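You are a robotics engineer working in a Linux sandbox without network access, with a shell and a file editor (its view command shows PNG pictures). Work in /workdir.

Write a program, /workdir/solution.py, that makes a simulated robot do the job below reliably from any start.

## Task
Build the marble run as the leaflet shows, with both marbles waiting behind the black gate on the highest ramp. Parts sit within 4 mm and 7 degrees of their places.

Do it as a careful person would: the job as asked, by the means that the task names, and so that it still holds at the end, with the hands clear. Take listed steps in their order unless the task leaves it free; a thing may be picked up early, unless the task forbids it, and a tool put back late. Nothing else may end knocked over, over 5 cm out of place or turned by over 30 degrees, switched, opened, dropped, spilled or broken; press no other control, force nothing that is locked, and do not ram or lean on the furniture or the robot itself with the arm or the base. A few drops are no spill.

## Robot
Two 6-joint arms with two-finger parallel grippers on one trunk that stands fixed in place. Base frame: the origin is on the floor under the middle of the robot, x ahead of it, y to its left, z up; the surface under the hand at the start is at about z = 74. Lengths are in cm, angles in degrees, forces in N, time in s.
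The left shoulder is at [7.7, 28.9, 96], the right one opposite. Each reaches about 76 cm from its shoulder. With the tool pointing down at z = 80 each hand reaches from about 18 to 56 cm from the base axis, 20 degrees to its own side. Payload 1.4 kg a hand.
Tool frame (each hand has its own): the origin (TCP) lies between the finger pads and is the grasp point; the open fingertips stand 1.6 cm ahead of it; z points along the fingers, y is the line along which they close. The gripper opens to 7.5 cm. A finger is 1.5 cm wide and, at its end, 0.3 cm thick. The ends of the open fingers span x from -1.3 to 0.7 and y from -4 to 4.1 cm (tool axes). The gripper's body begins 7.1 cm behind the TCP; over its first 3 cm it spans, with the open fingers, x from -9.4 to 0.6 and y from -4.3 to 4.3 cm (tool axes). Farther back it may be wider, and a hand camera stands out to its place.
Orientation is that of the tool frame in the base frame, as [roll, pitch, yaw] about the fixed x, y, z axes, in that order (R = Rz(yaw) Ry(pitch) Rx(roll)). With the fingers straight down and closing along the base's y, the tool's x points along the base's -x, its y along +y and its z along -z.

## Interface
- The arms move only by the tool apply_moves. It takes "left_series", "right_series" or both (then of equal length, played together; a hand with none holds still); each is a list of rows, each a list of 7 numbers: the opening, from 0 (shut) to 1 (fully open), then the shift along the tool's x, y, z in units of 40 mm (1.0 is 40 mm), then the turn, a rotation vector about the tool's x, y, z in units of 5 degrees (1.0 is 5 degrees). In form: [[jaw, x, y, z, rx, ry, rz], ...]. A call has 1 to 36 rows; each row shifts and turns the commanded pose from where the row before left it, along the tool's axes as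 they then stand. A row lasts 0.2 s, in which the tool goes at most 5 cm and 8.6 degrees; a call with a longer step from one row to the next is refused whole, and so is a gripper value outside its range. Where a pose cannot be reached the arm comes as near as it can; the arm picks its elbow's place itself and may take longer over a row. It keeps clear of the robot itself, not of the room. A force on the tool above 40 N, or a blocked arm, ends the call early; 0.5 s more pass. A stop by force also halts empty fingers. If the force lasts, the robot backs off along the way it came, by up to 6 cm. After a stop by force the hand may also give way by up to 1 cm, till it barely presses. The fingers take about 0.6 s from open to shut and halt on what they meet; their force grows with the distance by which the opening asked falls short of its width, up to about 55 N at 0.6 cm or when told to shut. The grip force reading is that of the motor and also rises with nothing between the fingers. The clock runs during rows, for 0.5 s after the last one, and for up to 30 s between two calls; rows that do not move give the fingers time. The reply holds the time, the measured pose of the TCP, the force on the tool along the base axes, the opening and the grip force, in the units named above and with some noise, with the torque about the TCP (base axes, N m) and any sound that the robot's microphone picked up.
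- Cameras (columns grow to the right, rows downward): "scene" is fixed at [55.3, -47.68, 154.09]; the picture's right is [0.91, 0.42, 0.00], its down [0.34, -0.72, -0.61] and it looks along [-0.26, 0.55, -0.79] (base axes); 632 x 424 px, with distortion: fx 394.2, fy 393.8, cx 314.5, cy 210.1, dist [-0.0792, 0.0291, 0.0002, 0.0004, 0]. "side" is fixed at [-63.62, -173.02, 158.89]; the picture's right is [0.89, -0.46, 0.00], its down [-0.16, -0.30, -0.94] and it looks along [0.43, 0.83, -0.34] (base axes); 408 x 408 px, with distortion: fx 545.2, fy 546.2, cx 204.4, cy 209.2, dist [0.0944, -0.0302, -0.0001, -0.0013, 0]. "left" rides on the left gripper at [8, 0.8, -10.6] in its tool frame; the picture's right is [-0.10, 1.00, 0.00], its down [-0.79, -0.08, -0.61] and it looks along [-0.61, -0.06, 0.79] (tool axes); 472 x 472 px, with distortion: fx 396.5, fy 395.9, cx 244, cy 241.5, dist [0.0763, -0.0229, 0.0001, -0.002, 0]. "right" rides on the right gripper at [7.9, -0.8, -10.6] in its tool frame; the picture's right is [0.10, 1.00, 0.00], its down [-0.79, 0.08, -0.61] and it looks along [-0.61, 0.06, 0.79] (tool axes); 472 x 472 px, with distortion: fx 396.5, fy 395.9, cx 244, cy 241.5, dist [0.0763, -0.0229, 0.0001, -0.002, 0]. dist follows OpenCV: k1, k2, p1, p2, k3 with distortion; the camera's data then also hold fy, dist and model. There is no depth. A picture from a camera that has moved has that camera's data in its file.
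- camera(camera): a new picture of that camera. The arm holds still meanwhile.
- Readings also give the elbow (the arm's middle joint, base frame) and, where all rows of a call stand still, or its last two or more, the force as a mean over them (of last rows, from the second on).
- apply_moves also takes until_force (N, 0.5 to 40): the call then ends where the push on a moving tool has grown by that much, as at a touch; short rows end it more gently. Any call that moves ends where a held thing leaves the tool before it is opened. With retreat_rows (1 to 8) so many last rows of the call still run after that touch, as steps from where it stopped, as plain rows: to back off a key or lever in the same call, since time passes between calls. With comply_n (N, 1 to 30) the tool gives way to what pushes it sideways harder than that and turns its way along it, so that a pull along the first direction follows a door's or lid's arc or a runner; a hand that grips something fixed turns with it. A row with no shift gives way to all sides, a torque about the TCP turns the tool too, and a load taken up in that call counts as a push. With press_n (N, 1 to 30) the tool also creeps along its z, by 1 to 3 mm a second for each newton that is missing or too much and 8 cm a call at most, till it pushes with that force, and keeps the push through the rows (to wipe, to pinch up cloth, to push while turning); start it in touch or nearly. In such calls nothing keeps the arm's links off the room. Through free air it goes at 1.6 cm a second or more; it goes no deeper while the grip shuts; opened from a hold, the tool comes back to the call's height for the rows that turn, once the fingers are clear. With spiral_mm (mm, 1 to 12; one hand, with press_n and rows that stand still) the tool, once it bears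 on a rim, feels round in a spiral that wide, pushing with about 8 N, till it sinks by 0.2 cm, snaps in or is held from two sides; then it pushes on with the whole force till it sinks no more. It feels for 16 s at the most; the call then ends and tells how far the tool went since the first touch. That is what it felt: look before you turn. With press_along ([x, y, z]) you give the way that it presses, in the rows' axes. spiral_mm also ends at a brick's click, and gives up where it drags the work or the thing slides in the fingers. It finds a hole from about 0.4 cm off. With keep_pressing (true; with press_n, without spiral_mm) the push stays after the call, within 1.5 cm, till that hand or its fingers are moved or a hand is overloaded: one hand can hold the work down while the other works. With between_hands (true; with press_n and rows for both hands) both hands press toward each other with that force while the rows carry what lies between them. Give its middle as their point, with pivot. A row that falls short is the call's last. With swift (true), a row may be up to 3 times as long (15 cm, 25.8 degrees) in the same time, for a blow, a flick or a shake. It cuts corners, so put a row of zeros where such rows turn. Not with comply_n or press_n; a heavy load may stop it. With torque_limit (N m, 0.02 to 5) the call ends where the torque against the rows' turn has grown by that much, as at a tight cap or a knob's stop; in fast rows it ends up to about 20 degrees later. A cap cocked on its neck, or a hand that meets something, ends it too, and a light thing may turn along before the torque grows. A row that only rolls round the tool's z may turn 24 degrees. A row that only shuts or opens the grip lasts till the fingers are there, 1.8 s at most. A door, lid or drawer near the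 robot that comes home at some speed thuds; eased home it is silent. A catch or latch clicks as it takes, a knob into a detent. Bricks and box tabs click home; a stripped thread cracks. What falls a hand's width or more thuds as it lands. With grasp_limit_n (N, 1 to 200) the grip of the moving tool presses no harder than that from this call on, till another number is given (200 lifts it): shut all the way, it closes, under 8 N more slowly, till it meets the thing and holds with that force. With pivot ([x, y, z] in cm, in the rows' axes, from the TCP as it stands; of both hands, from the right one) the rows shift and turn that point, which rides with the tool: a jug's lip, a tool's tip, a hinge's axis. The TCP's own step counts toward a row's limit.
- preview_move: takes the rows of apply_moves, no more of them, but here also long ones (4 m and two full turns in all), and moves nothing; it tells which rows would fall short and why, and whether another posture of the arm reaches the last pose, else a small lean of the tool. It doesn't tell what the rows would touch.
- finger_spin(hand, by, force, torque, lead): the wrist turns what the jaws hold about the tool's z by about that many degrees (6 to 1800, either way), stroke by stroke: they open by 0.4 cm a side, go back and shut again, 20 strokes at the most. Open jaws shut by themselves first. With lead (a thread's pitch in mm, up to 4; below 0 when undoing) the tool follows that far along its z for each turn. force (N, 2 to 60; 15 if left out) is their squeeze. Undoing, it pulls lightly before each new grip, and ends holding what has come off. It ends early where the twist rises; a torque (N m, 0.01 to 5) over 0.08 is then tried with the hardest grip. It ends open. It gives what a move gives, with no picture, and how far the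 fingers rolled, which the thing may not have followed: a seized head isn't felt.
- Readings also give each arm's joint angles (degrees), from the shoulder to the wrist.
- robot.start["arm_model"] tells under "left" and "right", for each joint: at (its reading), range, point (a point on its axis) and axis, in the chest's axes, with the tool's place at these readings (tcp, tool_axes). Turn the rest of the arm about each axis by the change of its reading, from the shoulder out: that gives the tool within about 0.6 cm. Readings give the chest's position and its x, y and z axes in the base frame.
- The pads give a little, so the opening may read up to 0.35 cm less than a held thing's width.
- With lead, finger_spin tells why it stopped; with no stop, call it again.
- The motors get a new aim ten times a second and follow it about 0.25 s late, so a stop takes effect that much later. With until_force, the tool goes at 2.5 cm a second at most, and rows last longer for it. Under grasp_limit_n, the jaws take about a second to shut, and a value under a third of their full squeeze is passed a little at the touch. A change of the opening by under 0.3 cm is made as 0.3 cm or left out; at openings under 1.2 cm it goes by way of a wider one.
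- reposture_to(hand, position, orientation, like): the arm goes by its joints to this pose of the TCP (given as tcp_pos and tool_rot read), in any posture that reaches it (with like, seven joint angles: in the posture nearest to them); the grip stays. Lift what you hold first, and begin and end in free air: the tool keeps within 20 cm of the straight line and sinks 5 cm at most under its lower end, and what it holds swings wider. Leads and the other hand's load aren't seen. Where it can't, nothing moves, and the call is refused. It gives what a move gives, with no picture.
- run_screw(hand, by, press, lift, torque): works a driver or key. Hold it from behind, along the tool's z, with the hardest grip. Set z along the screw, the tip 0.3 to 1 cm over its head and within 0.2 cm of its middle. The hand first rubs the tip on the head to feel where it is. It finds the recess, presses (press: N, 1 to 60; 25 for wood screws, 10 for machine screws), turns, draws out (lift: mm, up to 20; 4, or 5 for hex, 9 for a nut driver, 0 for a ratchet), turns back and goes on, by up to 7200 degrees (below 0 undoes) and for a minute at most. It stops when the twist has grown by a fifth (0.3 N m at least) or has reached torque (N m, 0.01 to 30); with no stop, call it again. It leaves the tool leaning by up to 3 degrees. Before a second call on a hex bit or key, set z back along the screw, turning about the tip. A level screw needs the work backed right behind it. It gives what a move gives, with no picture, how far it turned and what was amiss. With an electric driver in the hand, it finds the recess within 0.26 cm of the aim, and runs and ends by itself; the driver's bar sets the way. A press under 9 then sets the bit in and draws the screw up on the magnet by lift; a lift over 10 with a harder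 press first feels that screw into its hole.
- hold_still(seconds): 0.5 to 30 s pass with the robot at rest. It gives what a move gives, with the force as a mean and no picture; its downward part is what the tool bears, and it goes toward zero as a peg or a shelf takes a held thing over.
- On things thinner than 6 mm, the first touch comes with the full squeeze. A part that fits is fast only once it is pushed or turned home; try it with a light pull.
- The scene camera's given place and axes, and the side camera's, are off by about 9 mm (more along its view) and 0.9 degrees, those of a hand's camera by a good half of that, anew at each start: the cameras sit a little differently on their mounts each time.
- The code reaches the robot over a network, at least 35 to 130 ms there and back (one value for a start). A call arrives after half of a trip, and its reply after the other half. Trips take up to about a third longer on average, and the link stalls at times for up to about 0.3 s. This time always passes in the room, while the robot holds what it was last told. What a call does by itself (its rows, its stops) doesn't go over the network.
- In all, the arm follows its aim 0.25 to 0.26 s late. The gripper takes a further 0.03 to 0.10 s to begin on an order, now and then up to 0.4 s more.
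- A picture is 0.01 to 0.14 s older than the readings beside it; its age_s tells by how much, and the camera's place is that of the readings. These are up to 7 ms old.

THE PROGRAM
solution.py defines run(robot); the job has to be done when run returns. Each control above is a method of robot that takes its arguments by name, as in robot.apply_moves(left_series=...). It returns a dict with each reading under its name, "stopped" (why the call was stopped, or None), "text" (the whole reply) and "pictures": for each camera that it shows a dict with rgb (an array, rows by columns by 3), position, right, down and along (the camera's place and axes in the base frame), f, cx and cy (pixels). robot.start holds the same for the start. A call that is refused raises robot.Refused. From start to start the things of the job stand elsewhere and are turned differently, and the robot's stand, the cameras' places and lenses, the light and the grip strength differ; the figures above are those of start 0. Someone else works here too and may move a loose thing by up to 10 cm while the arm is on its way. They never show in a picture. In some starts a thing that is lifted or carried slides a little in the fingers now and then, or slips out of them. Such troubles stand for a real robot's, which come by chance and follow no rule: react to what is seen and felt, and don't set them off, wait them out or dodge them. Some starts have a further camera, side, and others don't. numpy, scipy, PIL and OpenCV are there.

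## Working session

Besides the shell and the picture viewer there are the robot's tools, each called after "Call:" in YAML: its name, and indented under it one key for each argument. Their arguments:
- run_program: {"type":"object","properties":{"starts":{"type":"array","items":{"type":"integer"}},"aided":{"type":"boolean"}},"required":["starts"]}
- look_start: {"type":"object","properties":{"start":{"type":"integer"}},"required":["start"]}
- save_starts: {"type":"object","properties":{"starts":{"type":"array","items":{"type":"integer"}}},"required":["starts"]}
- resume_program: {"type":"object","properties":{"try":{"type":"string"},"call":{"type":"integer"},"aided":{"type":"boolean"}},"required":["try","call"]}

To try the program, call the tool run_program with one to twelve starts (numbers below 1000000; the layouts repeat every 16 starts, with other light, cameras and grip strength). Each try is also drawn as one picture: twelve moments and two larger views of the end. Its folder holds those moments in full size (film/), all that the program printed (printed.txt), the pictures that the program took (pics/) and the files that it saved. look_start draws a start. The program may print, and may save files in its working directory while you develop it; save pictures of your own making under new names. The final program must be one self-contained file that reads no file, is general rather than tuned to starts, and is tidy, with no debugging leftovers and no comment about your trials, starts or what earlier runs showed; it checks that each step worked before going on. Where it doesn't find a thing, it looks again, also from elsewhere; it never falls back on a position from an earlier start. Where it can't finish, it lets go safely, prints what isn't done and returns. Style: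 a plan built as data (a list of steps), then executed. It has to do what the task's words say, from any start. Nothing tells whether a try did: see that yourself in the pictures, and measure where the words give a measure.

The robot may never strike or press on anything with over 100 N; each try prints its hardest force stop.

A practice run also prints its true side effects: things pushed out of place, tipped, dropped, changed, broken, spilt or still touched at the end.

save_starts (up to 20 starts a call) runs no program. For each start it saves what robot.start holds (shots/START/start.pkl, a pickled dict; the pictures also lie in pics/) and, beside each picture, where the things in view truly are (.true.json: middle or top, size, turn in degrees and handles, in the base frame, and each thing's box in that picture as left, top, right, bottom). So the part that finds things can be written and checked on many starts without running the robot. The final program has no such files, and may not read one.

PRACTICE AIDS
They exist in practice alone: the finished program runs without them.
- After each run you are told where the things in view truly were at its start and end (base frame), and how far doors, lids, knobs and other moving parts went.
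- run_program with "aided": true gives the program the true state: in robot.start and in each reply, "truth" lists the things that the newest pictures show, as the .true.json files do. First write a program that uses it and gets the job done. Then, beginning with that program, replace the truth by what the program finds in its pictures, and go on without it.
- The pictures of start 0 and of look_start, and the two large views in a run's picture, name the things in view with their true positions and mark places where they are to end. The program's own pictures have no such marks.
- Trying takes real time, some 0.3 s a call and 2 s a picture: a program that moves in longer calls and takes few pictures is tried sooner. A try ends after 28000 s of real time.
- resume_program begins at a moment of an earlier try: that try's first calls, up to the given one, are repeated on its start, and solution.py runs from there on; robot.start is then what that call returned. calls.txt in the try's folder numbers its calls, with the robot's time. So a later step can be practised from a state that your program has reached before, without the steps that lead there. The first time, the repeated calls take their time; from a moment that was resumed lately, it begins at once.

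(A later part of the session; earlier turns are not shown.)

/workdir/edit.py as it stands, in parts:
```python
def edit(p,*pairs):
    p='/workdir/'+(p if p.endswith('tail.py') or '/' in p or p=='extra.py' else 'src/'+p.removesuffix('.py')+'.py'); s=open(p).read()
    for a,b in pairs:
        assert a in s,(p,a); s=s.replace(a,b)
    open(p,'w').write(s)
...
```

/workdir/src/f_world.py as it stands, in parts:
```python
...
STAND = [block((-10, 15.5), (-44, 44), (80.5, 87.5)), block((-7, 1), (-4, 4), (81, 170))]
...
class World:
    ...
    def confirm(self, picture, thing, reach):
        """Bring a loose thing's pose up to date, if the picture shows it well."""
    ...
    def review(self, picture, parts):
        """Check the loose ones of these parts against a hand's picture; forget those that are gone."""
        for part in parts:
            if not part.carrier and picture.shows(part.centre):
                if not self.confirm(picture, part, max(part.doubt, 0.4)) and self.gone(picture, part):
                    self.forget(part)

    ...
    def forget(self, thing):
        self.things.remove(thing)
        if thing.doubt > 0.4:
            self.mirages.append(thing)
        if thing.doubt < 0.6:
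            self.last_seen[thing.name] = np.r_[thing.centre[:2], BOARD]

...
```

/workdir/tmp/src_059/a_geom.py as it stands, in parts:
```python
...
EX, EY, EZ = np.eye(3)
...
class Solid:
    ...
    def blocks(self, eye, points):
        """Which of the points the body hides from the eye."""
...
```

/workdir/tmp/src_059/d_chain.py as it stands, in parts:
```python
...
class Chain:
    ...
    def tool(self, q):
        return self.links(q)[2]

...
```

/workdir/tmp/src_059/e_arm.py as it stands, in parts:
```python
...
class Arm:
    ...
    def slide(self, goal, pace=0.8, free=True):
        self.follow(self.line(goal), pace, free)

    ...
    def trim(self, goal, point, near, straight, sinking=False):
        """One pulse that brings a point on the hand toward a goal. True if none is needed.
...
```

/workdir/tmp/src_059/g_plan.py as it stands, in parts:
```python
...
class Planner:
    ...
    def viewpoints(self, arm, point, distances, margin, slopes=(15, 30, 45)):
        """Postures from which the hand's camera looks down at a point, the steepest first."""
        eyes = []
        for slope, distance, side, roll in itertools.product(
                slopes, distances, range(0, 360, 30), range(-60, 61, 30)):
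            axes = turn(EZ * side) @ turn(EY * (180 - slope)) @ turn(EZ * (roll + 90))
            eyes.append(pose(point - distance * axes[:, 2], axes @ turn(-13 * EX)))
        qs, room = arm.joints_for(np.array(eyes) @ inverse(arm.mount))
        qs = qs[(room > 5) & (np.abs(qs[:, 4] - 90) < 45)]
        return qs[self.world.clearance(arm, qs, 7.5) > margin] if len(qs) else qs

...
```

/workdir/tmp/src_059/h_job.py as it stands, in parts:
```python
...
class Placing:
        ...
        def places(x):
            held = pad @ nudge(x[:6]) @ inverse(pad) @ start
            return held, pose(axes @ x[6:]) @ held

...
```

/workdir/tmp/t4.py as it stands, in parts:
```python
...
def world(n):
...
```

```bash
cd /workdir && sed -n 300,465p src/h_job.py
```

```text
        thing.pose, corners = fit.poses[thing], thing.kind.corners
        if np.linalg.norm(apply(thing.local, corners) - apply(before, corners), axis=1).max() > leeway:
            raise Trouble(f'the {thing.name} has slid in the fingers')
        return fit

    def sight_offered(self, picture, thing):
        """Bring a part that the other hand holds out up to date, as this hand sees it."""
        frame = pose(thing.centre, picture.eye[:3, :3])
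        freedoms = [Freedom([thing], frame, (reach, reach, 0.3, 1.5, 1.5, 1.5)) for reach in (0.5, 1.2)]
        freedoms += [Freedom([thing], thing.carrier.pose @ pose(PAD), (0.6, 0.6, 0.6, 1.5, 9, 1.5))]
        fits = [self.world.refit(picture, freedom, tries=2000) for freedom in freedoms]
        fit = fits[np.argmax([fit.match - 0.04 * k for k, fit in enumerate(fits)])]
        if fit.match < EXPECTED * GOOD_MATCH[thing.name] or fit.count < 12:
            raise Trouble(f'the {thing.name} is not seen in the other hand')
        thing.pose = fit.poses[thing]
        return fit

    def sight_loose(self, picture, thing):
        """Bring a part that is to be taken up to date."""
        world, ground = self.world, self.world.under(thing)
        if ground is self.built['base']:
            self.sight_build(picture)
        elif ground:
            world.register(picture, ground)
            if world.at_home(picture, thing):
                return
        if not any(world.confirm(picture, thing, reach) for reach in (max(0.4, thing.doubt), 1.6)):
            world.forget(thing)
            world.discover(picture, [thing.name])
            if ground:
                ground.doubt = 1.5
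            raise Trouble(f'the {thing.name} is not where it was')

    def verdict(self, picture, step):
        """How a picture shows a built part: 'right', 'askew' with its pose, 'gone' or 'hidden'."""
        thing = self.built[step.label]
        if not self.sight_build(picture, step.on):
            return 'hidden', None
        fit, wider = (self.world.refit(picture, self.seated(thing, step, times)) for times in (1, 8))
        if wider.match > max(fit.match + 0.08, GOOD_MATCH[thing.name]):
            fit = wider
        if fit.count < 20 or fit.share < 0.2:
            return 'hidden', None
        if fit.match < EXPECTED * GOOD_MATCH[thing.name]:
            return 'gone' if fit.share > 0.45 else 'hidden', None
        place, ray = fit.poses[thing], unit(thing.centre - picture.eye[:3, 3])
        off = apply(place, thing.kind.middle) - thing.centre
        off -= 0.65 * (off @ ray) * ray             # distance is what a camera judges worst
        near = np.linalg.norm(off) < max(0.35, 3.5 * step.wobble[0]) and gap(thing.pose, place)[1] < 6.5
        return 'right' if near else 'askew', place

    # -- handling

    def approach(self, hold, thing, sight):
        """Bring the open hand round a part, looking twice on the way, and shut it."""
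        world, arm, grasp, away = self.world, hold.arm, hold.grasp, hold.away
        thing.relabel(hold.turn)
        arm.opening, effort = grasp.opening, self.planner.key(arm, thing.pose @ grasp.tool)
        self.planner.failed[effort] += 1
        self.reach(arm, away(thing.pose @ grasp.tool, LOOK_BACK))
        tips = hand_dots(0)[0]
        near = next((back for back in (3, 4, 5)
                     if thing.kind.distance(apply(away(grasp.tool, back), tips)).min() > 0.8), 6)
        for back in (near, 0):
            picture, expected = world.look(arm), thing.centre
            sight(picture, thing)
            if back:
                world.review(picture, [other for other in world.things if other is not thing and
                                       other.name in PARTS and np.linalg.norm(other.centre - expected) < 14])
            path = arm.line(raised(thing.pose @ grasp.tool, 0 if world.under(thing) else world.sunk(thing)))
            if (np.linalg.norm(thing.centre - expected) > 2
                    or world.clearance(arm, path, grasp.opening, [thing]).min() < -self.planner.slack):
                raise Trouble(f'the way to the {thing.name} is not as planned')
            if back:
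                arm.opening = self.planner.opening(arm, grasp, thing, path)
            goal = away(thing.pose @ grasp.tool, back)
            arm.slide(goal, 0.9 if back else 0.6)
            for _ in range(4):
                if arm.trim(goal, PAD, (0.2, 0.2, 0.3) if back else (0.12, 0.12, 0.3), 2.5):
                    break
        opening, before = arm.opening, arm.pose
        if np.linalg.norm(arm.miss(goal, PAD, False)[0][:3]) < 0.7:
            arm.grip(0, thing.kind.force)
        jolt = np.linalg.norm((inverse(before) @ arm.pose)[:3, 3] * (1, 0, 1))
        if abs(arm.width - grasp.width) > 0.35 or arm.width < 0.15 or jolt > 0.55:
            arm.grip(opening)
            arm.retreat(away, LOOK_BACK)
            raise Trouble(f'the {thing.name} was not gripped as meant')
        self.planner.failed[effort] -= 1
        thing.pass_to(arm)
        arm.grasp, thing.doubt = grasp, 0.3
        thing.local = arm.centred(thing.local)

    def let_go(self, arm, thing, away):
        arm.grip(self.planner.opening(arm, arm.grasp, thing, arm.line(away(arm.pose, LOOK_BACK), True)))
        if thing.carrier is arm:
            thing.pass_to(None)
        arm.retreat(away, LOOK_BACK)

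    def take(self, hold, thing):
        arm = hold.arm
        self.park(self.world.other(arm))
        self.approach(hold, thing, self.sight_loose)
        arm.retreat(raised if thing.kind.lift else hold.away, LIFT)
        self.sight_held(self.world.look(arm), thing)

    def rake(self, post, marble):
        """Use a held post to push a marble out of a corner, if it can get behind it."""
        world, arm, places = self.world, post.carrier, self.planner.stroke(post, marble)
        if places is None:
            return

        def tool(place):
            return pose(marble.centre) @ place @ inverse(post.local)

        self.reach(arm, tool(places[0]))
        picture = world.look(arm)
        self.sight_held(picture, post)
        if any(world.confirm(picture, marble, reach) for reach in (0.5, 1.6)):
            arm.slide(tool(places[1]), 0.6)
            for _ in range(3):
                arm.trim(tool(places[1]), post.local[:3, 3], 0.2, 1.5)
            arm.slide(tool(places[2]), 0.25)
            arm.slide(tool(places[3]), 0.6)
        world.forget(marble)

    def hand_over(self, hold, thing, offer):
        giver = thing.carrier
        self.park(hold.arm)
        self.travel(giver, offer)
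        self.sight_held(self.world.look(giver), thing, leeway=1.0)
        held = thing.local
        try:
            self.approach(hold, thing, self.sight_offered)
        except Trouble:
            thing.local = held @ hold.turn
            raise
        self.let_go(giver, thing, backed)
        self.park(giver)
        self.sight_held(self.world.look(hold.arm), thing)

    def seat(self, step):
        """Where a step's part is let go, in the room."""
        place = self.built[step.on].pose @ step.seat
        return place if step.let_go is None else place @ pose(step.let_go)

    def put(self, hold, thing, step):
        arm, world = hold.arm, self.world
        thing.relabel(inverse(hold.turn))
        placing = Placing(self, thing, step)
        self.planner.failed[self.planner.key(arm, placing.goal(0))] += 1
        self.park(world.other(arm))
        self.reach(arm, placing.goal(step.depth + 3))
        placing.insert()
        with reporting():
            self.park(world.other(arm))
        self.let_go(arm, thing, hold.away)
        thing.pass_to(self.built['base'])
        thing.pose, self.built[step.label] = self.built[step.on].pose @ step.seat, thing
        if self.verdict(world.look(arm), step)[0] == 'right':
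            self.checked.add(step.label)

    def check(self, step):
        """Look from several sides whether a built part sits right; other parts in sight count too."""
        thing, verdicts, place = self.built[step.label], collections.Counter(), None
        for nth in range(4):
```

```bash
cd /workdir && ls runs/059_start294668 runs/059_start294668/pics | head -30; sed -n 176,186p runs/059_start294668/calls.txt | cut -c1-250; sed -n 258,265p runs/059_start294668/calls.txt | cut -c1-250; cat runs/059_start294668/printed.txt | head -30
```

```text
runs/059_start294668:
calls.txt
dev.pkl
film
film.png
log.txt
pics
printed.txt
solution.py

runs/059_start294668/pics:
000_left.json
000_left.png
000_right.json
000_right.png
000_scene.json
000_scene.png
000_side.json
000_side.png
009_scene.json
009_scene.png
013_right.json
013_right.png
016_right.json
016_right.png
018_right.json
018_right.png
021_right.json
021_right.png
023_right.json
176 469.7 s apply_moves
177 472.1 s apply_moves
178 475.5 s apply_moves
179 475.6 s camera
180 484.0 s apply_moves
181 487.6 s apply_moves
182 487.7 s camera
183 493.2 s apply_moves
184 498.0 s apply_moves
185 501.0 s apply_moves
186 501.1 s camera
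258 666.0 s apply_moves
259 666.0 s camera
260 673.3 s apply_moves
261 679.7 s apply_moves
262 679.8 s camera
263 684.4 s apply_moves
264 689.0 s apply_moves
265 689.1 s camera
ramp on the blue post: the ramp has slid in the fingers
first marble: no direct way to bring a marble to its place
first marble: no direct way to bring a marble to its place
first marble: no direct way to bring a marble to its place
first marble: no direct way to bring a marble to its place
first marble: no direct way to bring a marble to its place
first marble: no direct way to bring a marble to its place
Giving up: the first marble cannot be put in its place
Not done: first marble, second marble
[1442c 224p 366s] end, robot time 1650.5 MB 251
```

```bash
cd /workdir && cat view.py | head -40; python3 view.py 059_start294668 2 1.5 63 92 && echo ok
```

```text
"""view.py RUN cols scale n[:fitindex,..|all|none][@x0,y0,x1,y1] ...   (hand pics rotated 180; crop after rotation)"""
from dev import *
run=sorted(glob.glob(f'/workdir/runs/{sys.argv[1]}*'))[0]; D=pickle.load(open(run+'/dev.pkl','rb')); k=float(sys.argv[3]); ims=[]
for a in sys.argv[4:]:
    a,_,crop=a.partition('@'); n,_,sel=a.partition(':'); S=D['shots'][int(n)]
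    im=cv2.imdecode(S['data']['rgb'],1); im=np.clip(255*(im/255)**0.8,0,255).astype(np.uint8); im=cv2.resize(im,None,fx=k,fy=k,interpolation=cv2.INTER_CUBIC); F=S['fits']
    if sel=='none': F=[]
    elif sel and sel!='all': F=[F[int(i)] for i in sel.split(',')]
    elif not sel:
        best={}
        for f in F:
            if all(f['known']): best[(tuple(f['names']),tuple(np.round(f['poses'][0][:2,3]/4)))]=f
            elif any(t[0]==f['names'][0] and np.linalg.norm(t[1][:3,3]-f['poses'][0][:3,3])<1e-6 for t in (D['shots'].get(int(n)+1) or {'things':D['end']})['things']): best[id(f)]=f
        F=list(best.values())
    for f in F:
        for u,h in zip(f['px'],f['hits'] if len(f['hits'])==len(f['px']) else np.zeros(len(f['px']))):
            x,y=np.rint((u+.5)*k-.5).astype(int); im[y:y+1+(k>2),x:x+1+(k>2)]=(0,255,0) if h>.4 else (255,0,255)
    if S['arm']: im=im[::-1,::-1]
    if crop: x0,y0,x1,y1=(int(int(v)*k) for v in crop.split(',')); im=im[y0:y1,x0:x1]
    im=np.ascontiguousarray(im); cv2.putText(im,f"{n} {S['arm']}",(3,14),0,0.5,(255,255,0),1); ims.append(im)
    print(n,S['arm'],*[f"{'+'.join(x[:5] for x in f['names'])} {f['match']:.2f}/{f['count']}" for f in F][:14],sep='; ')
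sheet(ims,int(sys.argv[2]))
63; right; green 0.89/121; marbl 0.00/0
92; right; yello 0.88/159; marbl 0.00/8
ok
```

```bash
cd /workdir && cat src/f_world.py
```

```text
# ---------------------------------------------------------------- what stands where

FIXTURES = {'base': (26, 64, -18, 18), 'post board': (24, 58, -46, -12),    # where to look for them
            'ramp board': (24, 58, 10, 46), 'leaflet': (48, 86, -25, 25)}
BOARDS = ('post board', 'ramp board')
PARTS = {**{colour + ' post': 1 for colour in POSTS}, 'cup': 1, 'marble': 2, 'gate': 1, 'ramp': 4}
TABLE_AREA = (12, 76, -56, 56)
ROOM = block((-20, 84), (-56, 50), (0, 150))        # beyond this there may be walls
TOUR = [np.array([x, y, BOARD]) for y in (-28, 28, 0, -44, 44) for x in (28, 45, 62)]
STAND = [block((-10, 15.5), (-44, 44), (80.5, 87.5)), block((-7, 1), (-4, 4), (81, 170))]
GUARDED = [(STAND[0], 1.9),         # how far the robot itself keeps its hands off its platform and shoulders
           *((Solid(np.r_[circle(7, 87, 8, (6, y)), circle(7, 98, 8, (6, y))]), 1.3) for y in (-30, 30))]
GOOD_MATCH = collections.defaultdict(lambda: 0.45, {'ramp': 0.56, 'leaflet': 0.72, 'base': 0.4,
                                                    'post board': 0.3, 'ramp board': 0.3})

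EXPECTED = 0.75             # the share of a good match that will do for a thing where it should be

Freedom = collections.namedtuple('Freedom', 'things frame spread')


class Thing:
    """A part or fixture; local is its pose on its carrier (an arm or the base) or in the room."""

    def __init__(self, name, kind, place):
        self.name, self.kind, self.local, self.carrier = name, kind, place, None
        self.doubt = 1.2            # how far off its pose may be, in cm
        self.mishaps = 0            # how often something went wrong while it was held
        self.in_the_open = False    # whether it is known to stay in reach while the run grows
        self.refound = False        # whether it was lost, and so may lie on top of others

    @property
    def pose(self):
        return self.carrier.pose @ self.local if self.carrier else self.local

    @pose.setter
    def pose(self, place):
        self.local = inverse(self.carrier.pose) @ place if self.carrier else place

    @property
    def centre(self):
        return apply(self.pose, self.kind.middle)

    def pass_to(self, carrier):
        place, self.carrier = self.pose, carrier
        self.pose = place

    def relabel(self, same):
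        """Describe the part by another of the poses in which it looks the same."""
        self.local = self.local @ same
        if isinstance(self.carrier, Arm):
            self.carrier.grasp = self.carrier.grasp._replace(tool=inverse(same) @ self.carrier.grasp.tool)

    def sliding(self, reach, height=0.25, tilt=0.6):
        """The freedom to lie some cm elsewhere on the same surface."""
        yaw = min(np.degrees(reach / self.kind.radius) * 0.7, 12)
        height = min(height, 0.07 * self.kind.radius) if self.name == 'marble' else height
        return Freedom([self], pose(self.centre), (reach, reach, height, tilt, tilt, yaw))

    @property
    def edge_on(self):
        """Whether it is a gate held by its faces, of which the hand's camera sees only how high it is."""
        return self.name == 'gate' and self.carrier.grasp.width < 1

    def slipping(self, reach):
        """The freedom to slide and turn between the pads."""
        if self.edge_on:
            return Freedom([self], self.pose, (0.04, 0.02, reach, 0.2, 0.4, 0.5))
        return Freedom([self], self.carrier.pose @ pose(PAD), (reach, 0.04, reach, 0.4, 12 * reach, 0.5))


class World:
    """The robot's picture of the table, and the ways to bring it up to date."""

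    def __init__(self, robot):
        self.robot, self.kinds = robot, make_kinds()
        self.arms = [Arm(robot, name) for name in ('right', 'left')]
        self.things, self.mirages, self.last_seen = [], [], {}
        self.daring = 0.0           # how far the hands may plan into what the robot guards
        self.woods = collections.defaultdict(lambda: [(1.26, 1.0, 0.64)])     # as each camera shows it

    def named(self, name):
        return [thing for thing in self.things if thing.name == name]

    def carried(self, carrier):
        return [thing for thing in self.things if thing.carrier is carrier]

    def other(self, arm):
        return self.arms[arm is self.arms[0]]

    def missing(self, name):
        return PARTS.get(name, 1) - len(self.named(name))

    # -- room to move

    def distances(self, points, radii, skip):
        """For each set of balls, the least distance to the table and the things on it."""
        out = (points[..., 2] - TABLE - radii).min(axis=1)
        low, high = points.min(axis=1), points.max(axis=1)
        for thing in self.things:
            if thing not in skip:
                place = thing.pose
                corners = apply(place, thing.kind.box.corners)
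                apart = np.maximum(low - corners.max(axis=0), corners.min(axis=0) - high).max(axis=1)
                near = apart < np.minimum(out, 6) + radii.max()
                if near.any():
                    gaps = thing.kind.distance(apply(inverse(place), points[near]), radii)
                    out[near] = np.minimum(out[near], gaps.min(axis=1) - max(thing.doubt - 0.5, 0))
        return np.minimum(out, 6)

    def clearance(self, arm, qs, opening, skip=(), load=(), partner=None):
        """The least distance from the arm, in each posture, to anything else.

        load are dots on what it carries; partner is the other arm's posture, if that counts.
        """
        if len(qs) > 300:
            return np.concatenate([self.clearance(arm, some, opening, skip, load, partner)
                                   for some in np.array_split(qs, len(qs) // 150)])
        balls, (dots, radii) = arm.balls(qs), hand_dots(opening)
        as_read = apply(arm.chain.tool(qs), dots)
        gaps = [solid.distance(as_read).min(axis=1) - guard + self.daring for solid, guard in GUARDED]
        dots = apply(arm.tool(qs), np.r_[dots, np.reshape(load, (-1, 3))])
        radii = np.r_[radii, np.zeros(len(load))]
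        skip = [*skip, *self.carried(arm)]
        gaps += [self.distances(dots, radii, skip), self.distances(balls, BALL_RADII, skip)]
        points = np.concatenate([dots[:, ::3], balls], axis=1)
        radii = np.r_[radii[::3], BALL_RADII]
        gaps += [(solid.distance(points) - radii).min(axis=1) for solid in STAND]
        gaps += [(-ROOM.distance(points) - radii).min(axis=1)]
        if partner is not None:
            other = self.other(arm)
            local = apply(inverse(other.tool(partner)), points)
            gaps += [(solid.distance(local) - radii).min(axis=1)
                     for solid in hand_shape(other.width, False).solids]
            gaps += [(np.linalg.norm(points - ball, axis=2) - radii - radius).min(axis=1)
                     for ball, radius in zip(other.balls(partner), BALL_RADII)]
        return np.min(gaps, axis=0)

    def screened(self, eyes, point, skip, arms=()):
        """For each camera place, how much of a point's surroundings things and arms hide from it."""
        spots = point + circle(1.5, 0, 4)
        bodies = [body for arm in arms for body in arm.bodies()]
        bodies += [(thing.kind.hider, thing.pose) for thing in self.things
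                   if thing not in skip and np.linalg.norm(thing.centre - point) < thing.kind.radius + 15]
        hidden = np.zeros((len(spots), len(eyes)), bool)
        for shape, place in bodies:
            back = inverse(place)
            hidden |= [shape.hides(spot, apply(back, eyes)) for spot in apply(back, spots)]
        return hidden.mean(axis=0)

    # -- pictures

    def look(self, arm=None):
        """A new picture from an arm's hand, or else from the scene camera."""
        name = arm.name if arm else 'scene'
        picture = Picture(self.robot.camera(camera=name)['pictures'][name], np.median(self.woods[arm], axis=0))
        picture.arm = arm
        if arm:
            picture.eye = arm.pose @ arm.mount
            picture.hiders = [(hand_shape(arm.width, True), arm.pose), *self.other(arm).bodies()]
            picture.blank(*picture.hiders[0])
        else:
            picture.hiders = [body for arm in self.arms for body in arm.bodies()]
            self.realign(picture, [thing for thing in self.things if thing.doubt < 0.5 and thing.name != 'ramp'])
        return picture

    def learn_colours(self, picture, base):
        """Note the colour in which a camera shows the base, which has the given pose."""
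        spots = apply(base, list(itertools.product(range(-9, 10), range(-9, 10), [0])))
        rgb = picture.sample(picture.project(spots)[None], picture.raw)[0][picture.shows(spots)]
        colours = rgb[(rgb.sum(axis=1) > 150) & (rgb.max(axis=1) < 250)]
        colours = colours / colours[:, 1:2]
        colours = colours[np.abs(colours - WOOD).max(axis=1) < 0.22]
        if len(colours) > 50:
            self.woods[picture.arm] += [np.median(colours, axis=0)] * 2
            picture.balance(np.median(self.woods[picture.arm], axis=0))

    def realign(self, picture, known, spread=(0.9, 0.9, 1.3, 0.9, 0.9, 0.9)):
        """Correct a camera's pose by things whose poses are well known."""
        if not known:
            return None
        fit = self.refit(picture, Freedom(known, picture.eye, spread), tries=4000)
        picture.eye = known[0].pose @ inverse(fit.poses[known[0]]) @ picture.eye
        return fit

    def hiders(self, picture, thing):
        """What may stand between the camera and a thing, with its pose to the camera."""
        eye, to_camera = picture.eye[:3, 3], inverse(picture.eye)
        ray = thing.centre - eye
        found = list(picture.hiders)
        for other in self.things:
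            share = np.clip((other.centre - eye) @ ray / (ray @ ray), 0, 1)
            aside = np.linalg.norm(eye + share * ray - other.centre)
            if other is not thing and aside < other.kind.radius + thing.kind.radius:
                found.append((other.kind.hider, other.pose))
        return [(shape, to_camera @ place) for shape, place in found]

    def refit(self, picture, *freedoms, tries=600):
        """Fit things to a picture within some freedoms; the result's poses are not yet taken over."""
        starts = {thing: thing.pose for freedom in freedoms for thing in freedom.things}
        to_camera = inverse(picture.eye)

        def poses(x):
            now = dict(starts)
            for (things, frame, _), six in zip(freedoms, x.reshape(-1, 6)):
                move = frame @ nudge(six) @ inverse(frame)
                now.update({thing: move @ now[thing] for thing in things})
            return now

        fit = Fit([(picture, thing.kind.shape, self.hiders(picture, thing)) for thing in starts],
                  lambda x: [to_camera @ place for place in poses(x).values()],
                  np.concatenate([freedom.spread for freedom in freedoms]), tries)
        fit.poses = poses(fit.x)
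        return fit

    @staticmethod
    def enough(picture, name):
        """The match above which a thing counts as seen; the scene camera's edges are softer."""
        return GOOD_MATCH[name] * (1.0 if picture.arm else 0.6)

    def leaning(self, picture, thing, level):
        """The fit of a part that may lean on something, if it is clearly better than the level one."""
        if not picture.arm or thing.name not in PARTS or thing.name == 'marble' or level.match > 0.68:
            return level
        before = thing.pose
        for reach in (1.0, 0.7, 0.3):
            spread = reach * np.array([0.5, 0.5, 1.2, 8, 8, 5])
            fit = self.refit(picture, Freedom([thing], pose(thing.centre, picture.eye[:3, :3]), spread))
            thing.pose = fit.poses[thing]
        sunk = self.sunk(thing)
        thing.pose = before
        margin = 0.03 if thing.kind.leans(before) else 0.13
        least = max(level.match + margin, GOOD_MATCH[thing.name] + (0.03 if thing in self.things else margin))
        return fit if fit.match > least and fit.count > 0.8 * level.count and sunk < 1.5 else level

    def confirm(self, picture, thing, reach):
        """Bring a loose thing's pose up to date, if the picture shows it well."""
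        before = thing.pose
        thing.pose = thing.kind.levelled(before)
        fit = self.refit(picture, thing.sliding(reach, *(() if picture.arm else (0.02, 0.02))))
        thing.pose = before
        fit = self.leaning(picture, thing, fit) if fit.share > 0.4 else fit
        good = fit.match > self.enough(picture, thing.name) and fit.share >= 0.25 and fit.count >= 12
        thing.pose = fit.poses[thing] if good else before
        if good and picture.arm:
            thing.doubt = 0.3
        return good

    def register(self, picture, board):
        """Bring a board up to date, and shift what stands on it along."""
        group = [thing for thing in self.things if thing is board or self.under(thing) is board]
        fit = self.refit(picture, Freedom(group, pose(board.centre), (0.5, 0.5, 0.4, 0.8, 0.8, 1)))
        if fit.match > 0.45 and fit.count > 100:
            for thing in group:
                thing.pose = fit.poses[thing]
        return fit

    def at_home(self, picture, thing):
        """Whether a part is seen in the holder that it is near; its pose is then taken from there."""
        board, homes = HOMES.get(thing.name, ('', []))
        before = thing.pose
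        for board, home, same in itertools.product(self.named(board), homes, thing.kind.same):
            thing.pose = board.pose @ home @ same
            distance, angle = gap(thing.pose, before)
            if distance < 1.2 and angle < 15:
                fit = self.refit(picture, Freedom([thing], pose(thing.centre), (0.1, 0.1, 0.06, 1.5, 1.5, 1.5)))
                if fit.match > EXPECTED * GOOD_MATCH[thing.name] + 0.1 * (thing.name == 'ramp'):
                    thing.pose, thing.doubt = fit.poses[thing], 0.3
                    return True
        thing.pose = before
        return False

    def review(self, picture, parts):
        """Check the loose ones of these parts against a hand's picture; forget those that are gone."""
        for part in parts:
            if not part.carrier and picture.shows(part.centre):
                if not self.confirm(picture, part, max(part.doubt, 0.4)) and self.gone(picture, part):
                    self.forget(part)

    def gone(self, picture, part):
        """Whether a hand's camera has a free view of a part's place, and sees nothing like it near there."""
        eye, corners = picture.eye[:3, 3], apply(part.pose, part.kind.corners)
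        if not picture.arm.calibrated or any(solid.blocks(eye, corners).any() for solid in STAND):
            return False
        fits = (self.refit(picture, part.sliding(reach)) for reach in (0.4, 1.5))
        return all(fit.share > 0.5 and fit.count >= 12 and fit.match < 0.15 for fit in fits)

    def forget(self, thing):
        self.things.remove(thing)
        if thing.doubt > 0.4:
            self.mirages.append(thing)
        if thing.doubt < 0.6:
            self.last_seen[thing.name] = np.r_[thing.centre[:2], BOARD]

    # -- finding things

    def ground(self, point):
        """The fixture under a point, if any, and the height of the surface there."""
        for thing in self.things:
            if thing.name in FIXTURES and thing.name != 'leaflet':
                local = apply(inverse(thing.pose), point) * (1, 1, 0) - 0.1 * EZ
                if thing.kind.solids[0].distance(local) < 0:
                    return thing, DECK if thing.name == 'base' else BOARD
        return None, TABLE

    def under(self, thing):
        """The fixture on which a loose part lies."""
        return self.ground(thing.centre)[0] if thing.name in PARTS and not thing.carrier else None

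    def sunk(self, thing):
        """How deep a part seems to be in its ground; what hangs over an edge may lie lower."""
        top, corners = self.ground(thing.centre)[1], apply(thing.pose, thing.kind.corners)
        return max([0, *(min(self.ground(corner)[1], top) - corner[2] for corner in corners if corner[2] < top)])

    def settle(self):
        """Lay the boards level again, with what is on them, and let nothing sink into its ground."""
        for board in [thing for thing in self.things if thing.name in BOARDS]:
            move = flat(*board.pose[:2, 3], BOARD, yaw_of(board.pose)) @ inverse(board.pose)
            for thing in [board, *(thing for thing in self.things if self.under(thing) is board)]:
                thing.pose = move @ thing.pose
        for thing in self.things:
            if thing.name in PARTS and not thing.carrier:
                thing.pose = raised(thing.pose, self.sunk(thing))

    def guesses(self, picture, name, rest):
        """The likeliest poses in a picture for a thing that lies in a certain way."""
        kind, eye = self.kinds[name], picture.eye[:3, 3]
        distance = (eye[2] - BOARD) / max(-picture.eye[2, 2], 0.5)
        shrink = max(1, round(picture.focal[0] / distance * kind.step / 1.1) / 2)
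        yaws, level = kind.yaws(rest), TABLE if name in FIXTURES else BOARD
        if name in FIXTURES and name != 'base':
            yaws = yaws[np.abs(wrap(yaws + 90)) < 40]
        if (name, id(rest)) not in picture.guesses:
            picture.guesses[name, id(rest)] = Sweep(picture, shrink).best(
                kind.shape, raised(rest, level), yaws, FIXTURES.get(name, TABLE_AREA), kind.step, 14)
        for _, place in picture.guesses[name, id(rest)]:
            ray = apply(place, kind.middle) - eye
            for height in (DECK, BOARD, TABLE)[2 * (name in FIXTURES):]:
                moved = pose(ray * (height - level) / ray[2]) @ place
                if self.ground(apply(moved, kind.middle))[1] >= height:
                    break
            yield moved

    def find_base(self, picture, rough):
        """The base's fit to a hand camera's picture whose own pose is only roughly known."""
        base, = self.named('base')
        place, spread = base.pose, rough * np.array([0.7, 0.7, 0.5, 1.2, 1.2, 1.2])
        best = self.refit(picture, Freedom([base], pose(place[:3, 3]), spread), tries=3000)
        if best.match < 0.66:
            for base.pose in itertools.islice(self.guesses(picture, 'base', base.kind.rests[0]), 6):
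                fit = self.refit(picture, Freedom([base], pose(base.pose[:3, 3]), spread), tries=1500)
                best = max(best, fit, key=lambda fit: fit.score)
            base.pose = place
        return best if best.match > GOOD_MATCH['base'] and best.count > 120 else None

    def crowded(self, thing):
        """Whether a newly seen thing would take up the room of a known one."""
        for other in self.things:
            if (thing.name in PARTS) == (other.name in PARTS) or other.name == 'leaflet':
                for a, b in ((thing, other), (other, thing)):
                    dots = apply(inverse(a.pose) @ b.pose, np.r_[b.kind.dots, [b.kind.middle]])
                    body = a.kind.hull if a.name == b.name else a.kind
                    if body.distance(dots).min() < -0.7 * max(a.doubt, b.doubt):
                        return True
        return False

    def mirage(self, thing):
        """How often such a thing seemed to be there before, and a closer look did not bear it out."""
        return sum(thing.name == other.name and np.linalg.norm(thing.centre - other.centre) < 1.5
                   for other in self.mirages)

    def candidates(self, picture, name, places):
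        """Things of a kind at these poses, each with its fit, the best first."""
        found = []
        for place in places:
            thing = Thing(name, self.kinds[name], place)
            if picture.shows(thing.centre) and not self.crowded(thing):
                freedom = thing.sliding(max(0.6, thing.kind.step), *(() if picture.arm else (0.02, 0.02)))
                fit = self.refit(picture, freedom, tries=300)
                thing.pose, thing.doubt = fit.poses[thing], 0.5 if picture.arm else 1.2
                found.append((thing, fit))
        return sorted(found, key=self.unlikely)

    @staticmethod
    def unlikely(candidate):
        """How badly a thing fits a picture; a leaning one has to fit better than a level one."""
        thing, fit = candidate
        return (0.12 + 0.07 * thing.kind.leans(fit.poses[thing]) - (fit.match + fit.proof) / 2) * fit.share

    def adopt(self, picture, name, places, expected=False, fallen=False):
        """Take the best-fitting of these poses for missing things of a kind."""
        found = self.candidates(picture, name, places)
        if fallen:
            found[:4] = sorted(((thing, self.leaning(picture, thing, fit)) for thing, fit in found[:4]),
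                               key=self.unlikely)
        least = self.enough(picture, name) * (EXPECTED if expected and name != 'ramp' else 1)
        for thing, fit in found:
            thing.pose = fit.poses[thing]
            if self.missing(name) and fit.match > least and fit.share > 0.45 and fit.count > 20:
                credible = expected or name in FIXTURES or (fit.proof > least and fit.breadth > 1)
                refuted = not expected and self.mirage(thing) > (1 if fit.match > least + 0.12 else 0)
                if credible and not refuted and not self.crowded(thing):
                    thing.refound = name in self.last_seen and not expected
                    self.things.append(thing)

    def hints(self, picture, name, fallen):
        """The few places in a picture that look most like a missing part."""
        rests, places = self.kinds[name].rests, []
        guesses = [place for rest in (rests[1:] if fallen else rests[:1])
                   for place in self.guesses(picture, name, rest)]
        for thing, fit in self.candidates(picture, name, guesses):
            new = not self.mirage(thing) and all(np.linalg.norm(thing.centre - other) > 8 for other in places)
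            if new and (fit.proof - 0.12) * fit.share > 0.1:
                places.append(thing.centre)
        return places[:2]

    def discover(self, picture, names, fallen=False):
        """Search a picture for missing things: at home on their boards, upright, or any way up."""
        for name in names:
            board, homes = HOMES.get(name, ('', []))
            for board in self.named(board) if self.missing(name) else ():
                self.adopt(picture, name, [board.pose @ home for home in homes], True)
            rests = self.kinds[name].rests
            if self.missing(name):
                places = [place for rest in (rests if fallen else rests[:1])
                          for place in self.guesses(picture, name, rest)]
                self.adopt(picture, name, places, False, fallen)
```

View /workdir/tmp/m.png

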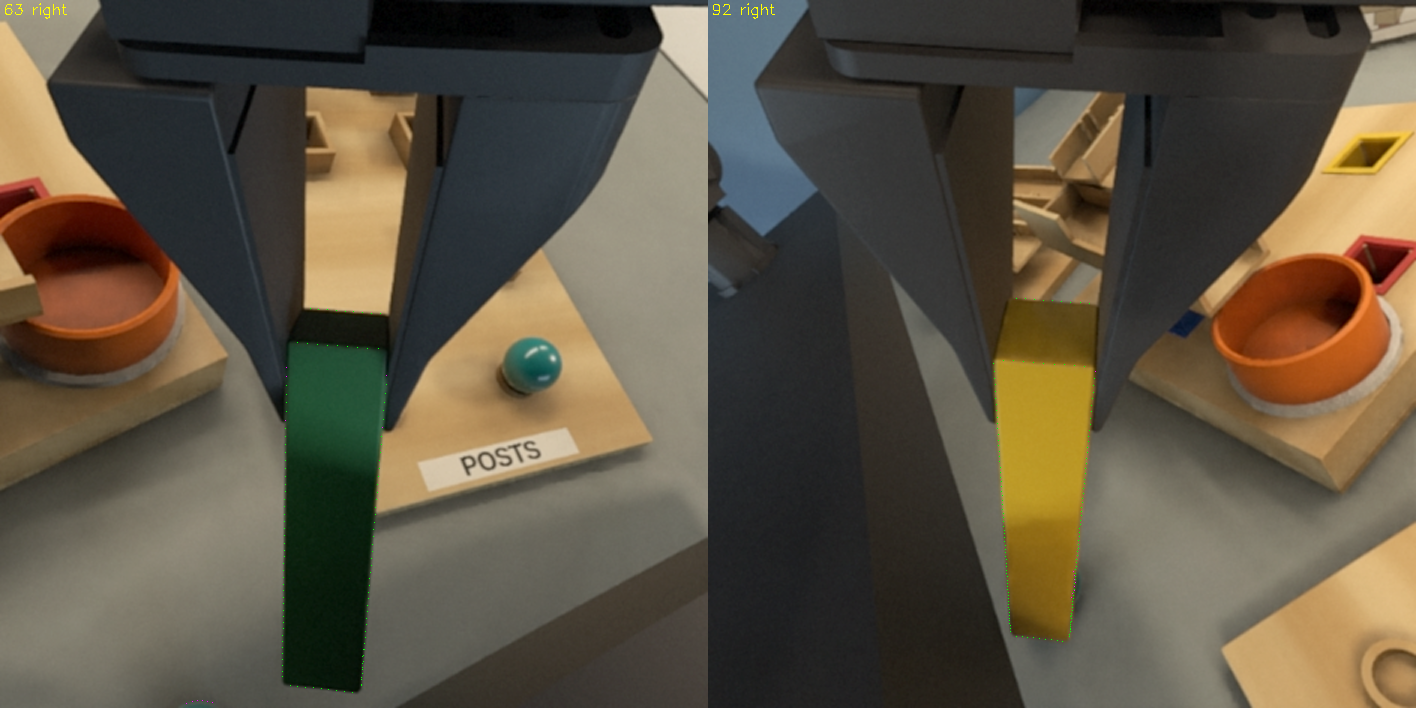

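```bash
cd /workdir && python3 view.py 059_start294668 4 0.75 $(seq 103 114) && ./lg 059_start294668 "ramp on the yellow" -v | head -30 | cut -c1-160
```

```text
103; right; ramp 0.52/146
104; None
105; right; marbl 0.82/51; gate 0.72/91
106; right; ramp 0.00/0
107; right; marbl 0.83/24
108; left; red p 0.00/0; marbl 0.00/0; gate 0.00/0
109; right; red p 0.60/185; red p 0.52/206; marbl 0.82/49; gate 0.75/92
110; left; red p 0.58/263; marbl 0.00/0; gate 0.00/0
111; right; red p 0.84/235; gate 0.77/87
112; right; marbl 0.81/51; gate 0.78/90
113; right; gate 0.52/85
114; left; ramp 0.95/256
[287c 102p 126s] WORK ramp on the yellow post
[298c 107p 129s] . follow right [-1.39 -.59 -.21 .18 -.41 -1.1]
[301c 108p 130s] resync left
[302c 108p 130s] . follow left [-1.29 -.27 -1.4 .38 -1.01 -.5]
[305c 109p 131s] . follow right [-1.28 -.99 .24 -.27 -1.12 -.7]
[306c 109p 131s] . follow left [-.27 .18 -.66 -.1 -.18 -.28]
[320c 114p 134s] . follow left [-.01 .31 -.87 .33 -.16 .05]
[322c 115p 134s] . follow left [-.19 .27 -.66 .45 -.1 .09]
[325c 115p 135s] . follow right [-. -.28 .7 -.75 .22 .22]
[327c 116p 135s] . follow right [.52 -.7 .43 -.27 .69 -.1]
[330c 117p 135s] . follow left [.69 -.31 -.31 .2 .31 .2]
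[332c 117p 136s] . follow right [-.26 -.47 1.1 -.67 -.29 -.05]
[344c 122p 143s] route ramp [30.45 19.52 78.29] ['take left .9 [-.2 . 3.8] [. . -1.]', 'pass right 4.0 [. -.6 1.] [. 1. .3]', 'pass left 3.8 [.4 . 3.7] [-.5 . -
[346c 123p 143s] . board .67/711 [.06 .06 .27 -.68 -.23 .21]
[346c 123p 143s] loose ramp [30.48 19.67 78.61] .81/296 [.21 -.23 -.11 .32 .51 .32]
[348c 124p 143s] . board .68/708 [-.05 .04 -.01 .16 .17 .06]
[348c 124p 143s] loose ramp [30.45 19.67 78.57] .74/324 [.23 -.26 -.15 .64 .44 .31]
[350c 124p 143s] grip left 0 3.72
[352c 125p 144s] held by left .76/347 [-.1 .01 .04 .25 .42 .45]
[352c 125p 144s] WORK ramp on the yellow post
[352c 125p 148s] route ramp [30.47 19.72 82.96] ['pass right 3.9 [. -.6 1.] [. 1. .3]', 'pass left 3.8 [.4 . 3.7] [-.5 . -.9]', 'put left 1.5 [.4 . 3.7] [-.5 . 
[353c 125p 148s] . follow left [-.29 -.07 -.15 .31 -.67 -.23]
[355c 126p 148s] held by left .75/347 [-.01 . .02 -.02 -.16 .51]
[357c 127p 149s] held by right .77/247 [-.21 -.21 .06 -.51 -.01 .02]
[359c 128p 149s] held by right .82/290 [.02 -.03 -.1 .25 -.4 -.24]
[360c 128p 149s] . follow right [-.3 .31 -.46 .77 -.28 -.04]
[361c 128p 149s] . pulse [. . . .4 .08 -1.09] -> [.07 -.01 -.02 1.09 -.01 -1.7] K [1.14 .94 1.05]
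[362c 128p 149s] . pulse [. . . -.49 .22 .71] -> [-.17 .01 .01 -. .01 .1] K [.56 1.01 .89]
[363c 128p 149s] . pulse [. . . -.35 .08 .38] -> [-.01 -.01 -. . -. -.3] K [.76 1.18 1.09]
[364c 128p 149s] . pulse [. . . -.35 .09 .62] -> [.02 . .02 -.09 . .3] K [.96 1.25 1.29]
```

View /workdir/tmp/m.png

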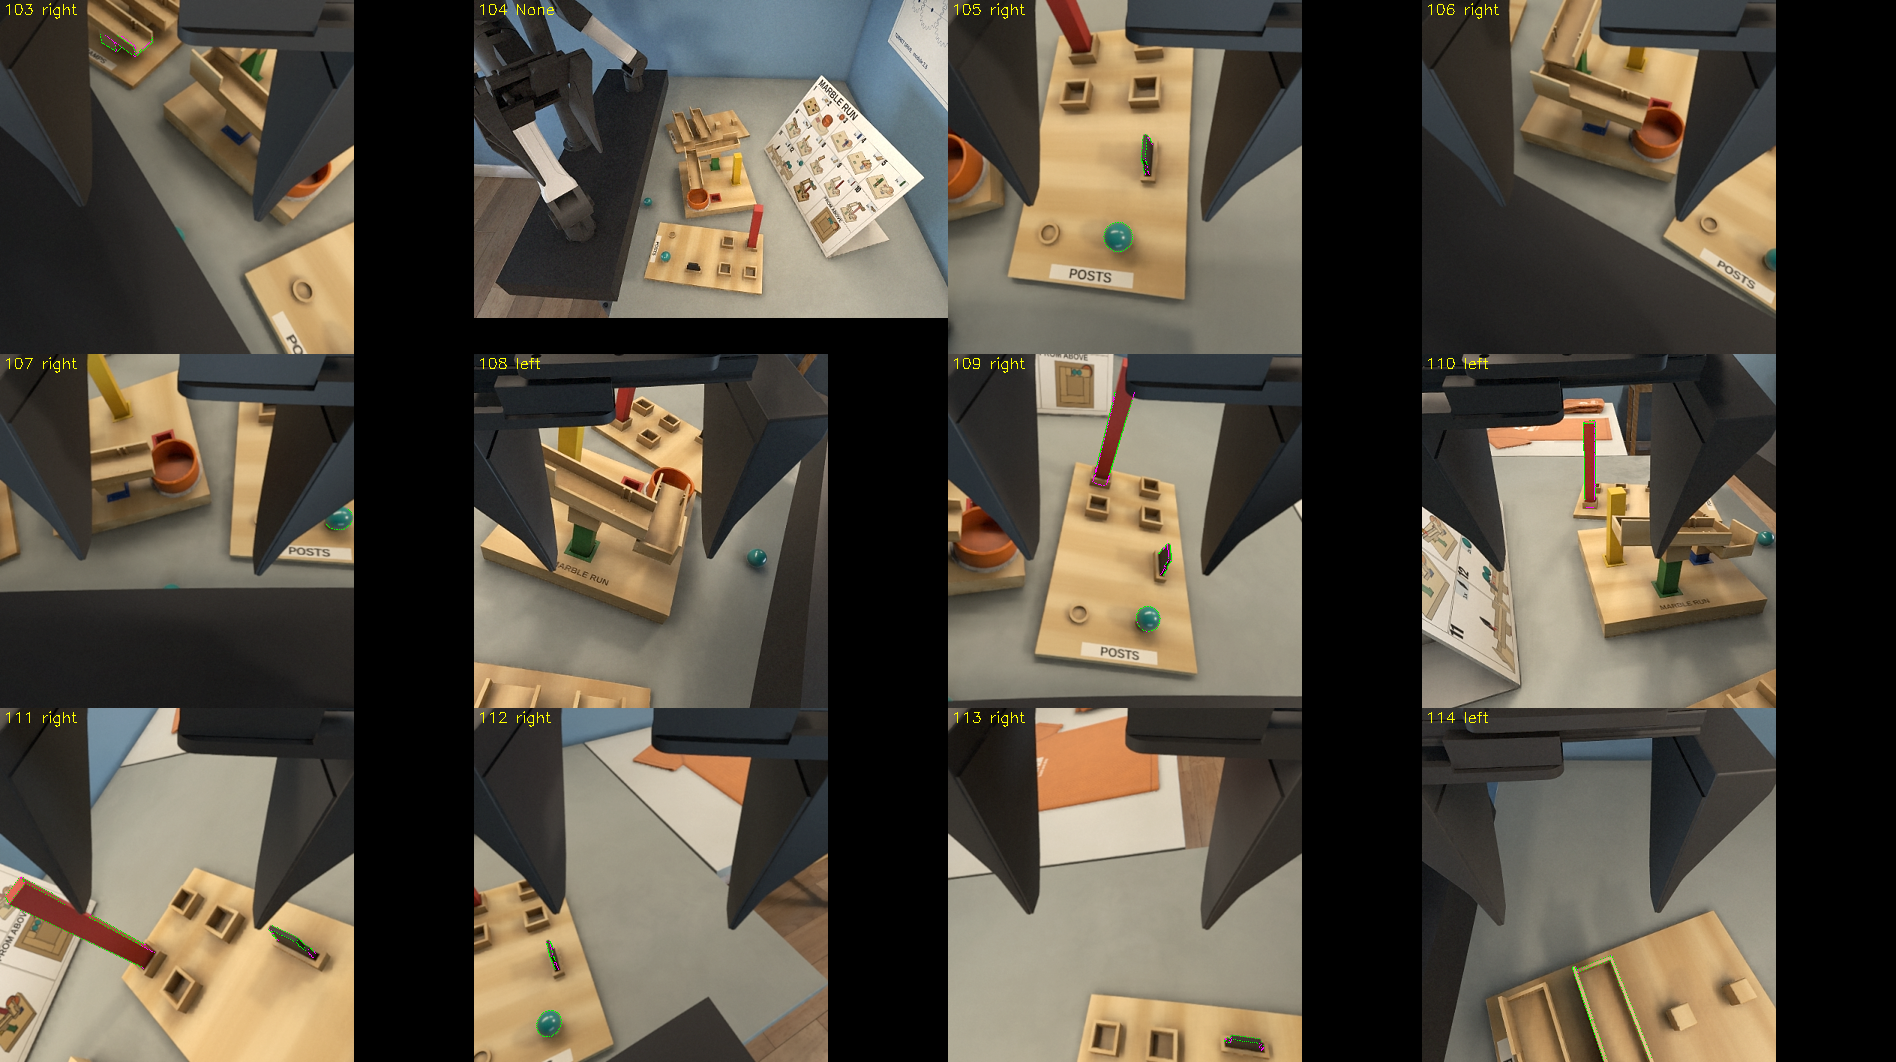

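```bash
cd /workdir && grep -n -A14 "def blocks" src/*.py | head -30; cat edit.py; cat > tmp/e61.py <<'EOF'
from edit import *
edit('h_job', ("""        if any(world.confirm(picture, marble, reach) for reach in (0.5, 1.6)):
            arm.slide(tool(places[1]), 0.6)
            for _ in range(3):
                arm.trim(tool(places[1]), post.local[:3, 3], 0.2, 1.5)
            arm.slide(tool(places[2]), 0.25)
            arm.slide(tool(places[3]), 0.6)
        world.forget(marble)
""", """        world.review(picture, [marble])
        if marble in world.things:
            arm.slide(tool(places[1]), 0.6)
            for _ in range(3):
                arm.trim(tool(places[1]), post.local[:3, 3], 0.2, 1.5)
            arm.slide(tool(places[2]), 0.25)
            arm.slide(tool(places[3]), 0.6)
            marble.doubt = 0.3
            world.forget(marble)
"""))
edit('g_plan', ("""        qs = qs[(room > 5) & (np.abs(qs[:, 4] - 90) < 45)]
""", """        qs = qs[(room > 5) & (np.abs(qs[:, 4] - 90) < 45) & ~STAND[0].blocks(point - 2 * EX, np.array(eyes)[:, :3, 3])]
"""))
EOF
```

```text
src/a_geom.py:110:    def blocks(self, eye, points):
src/a_geom.py-111-        """Which of the points the body hides from the eye."""
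src/a_geom.py-112-        start = self.normals @ eye + self.offsets
src/a_geom.py-113-        rate = (points - eye) @ self.normals.T
src/a_geom.py-114-        rate[np.abs(rate) < 1e-9] = 1e-9
src/a_geom.py-115-        at = -start / rate
src/a_geom.py-116-        enter = np.where(rate < 0, at, 0).max(axis=1)
src/a_geom.py-117-        leave = np.where(rate > 0, at, 1).min(axis=1)
src/a_geom.py-118-        return np.minimum(leave, 1) > np.maximum(enter, 0)
src/a_geom.py-119-
src/a_geom.py-120-    def edges(self):
src/a_geom.py-121-        """Each edge as its two ends and the normals of its two faces."""
src/a_geom.py-122-        on = np.abs(self.corners @ self.normals.T + self.offsets) < 1e-3
src/a_geom.py-123-        for i, j in itertools.combinations(range(len(self.corners)), 2):
src/a_geom.py-124-            faces = self.normals[on[i] & on[j]]
def edit(p,*pairs):
    p='/workdir/'+(p if p.endswith('tail.py') or '/' in p or p=='extra.py' else 'src/'+p.removesuffix('.py')+'.py'); s=open(p).read()
    for a,b in pairs:
        assert a in s,(p,a); s=s.replace(a,b)
    open(p,'w').write(s)
def between(p,a,b,new):
    p='/workdir/src/'+p.replace('src/','').removesuffix('.py')+'.py'; s=open(p).read(); i=s.index(a); j=s.index(b,i) if b else len(s); open(p,'w').write(s[:i]+new+s[j:])
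```

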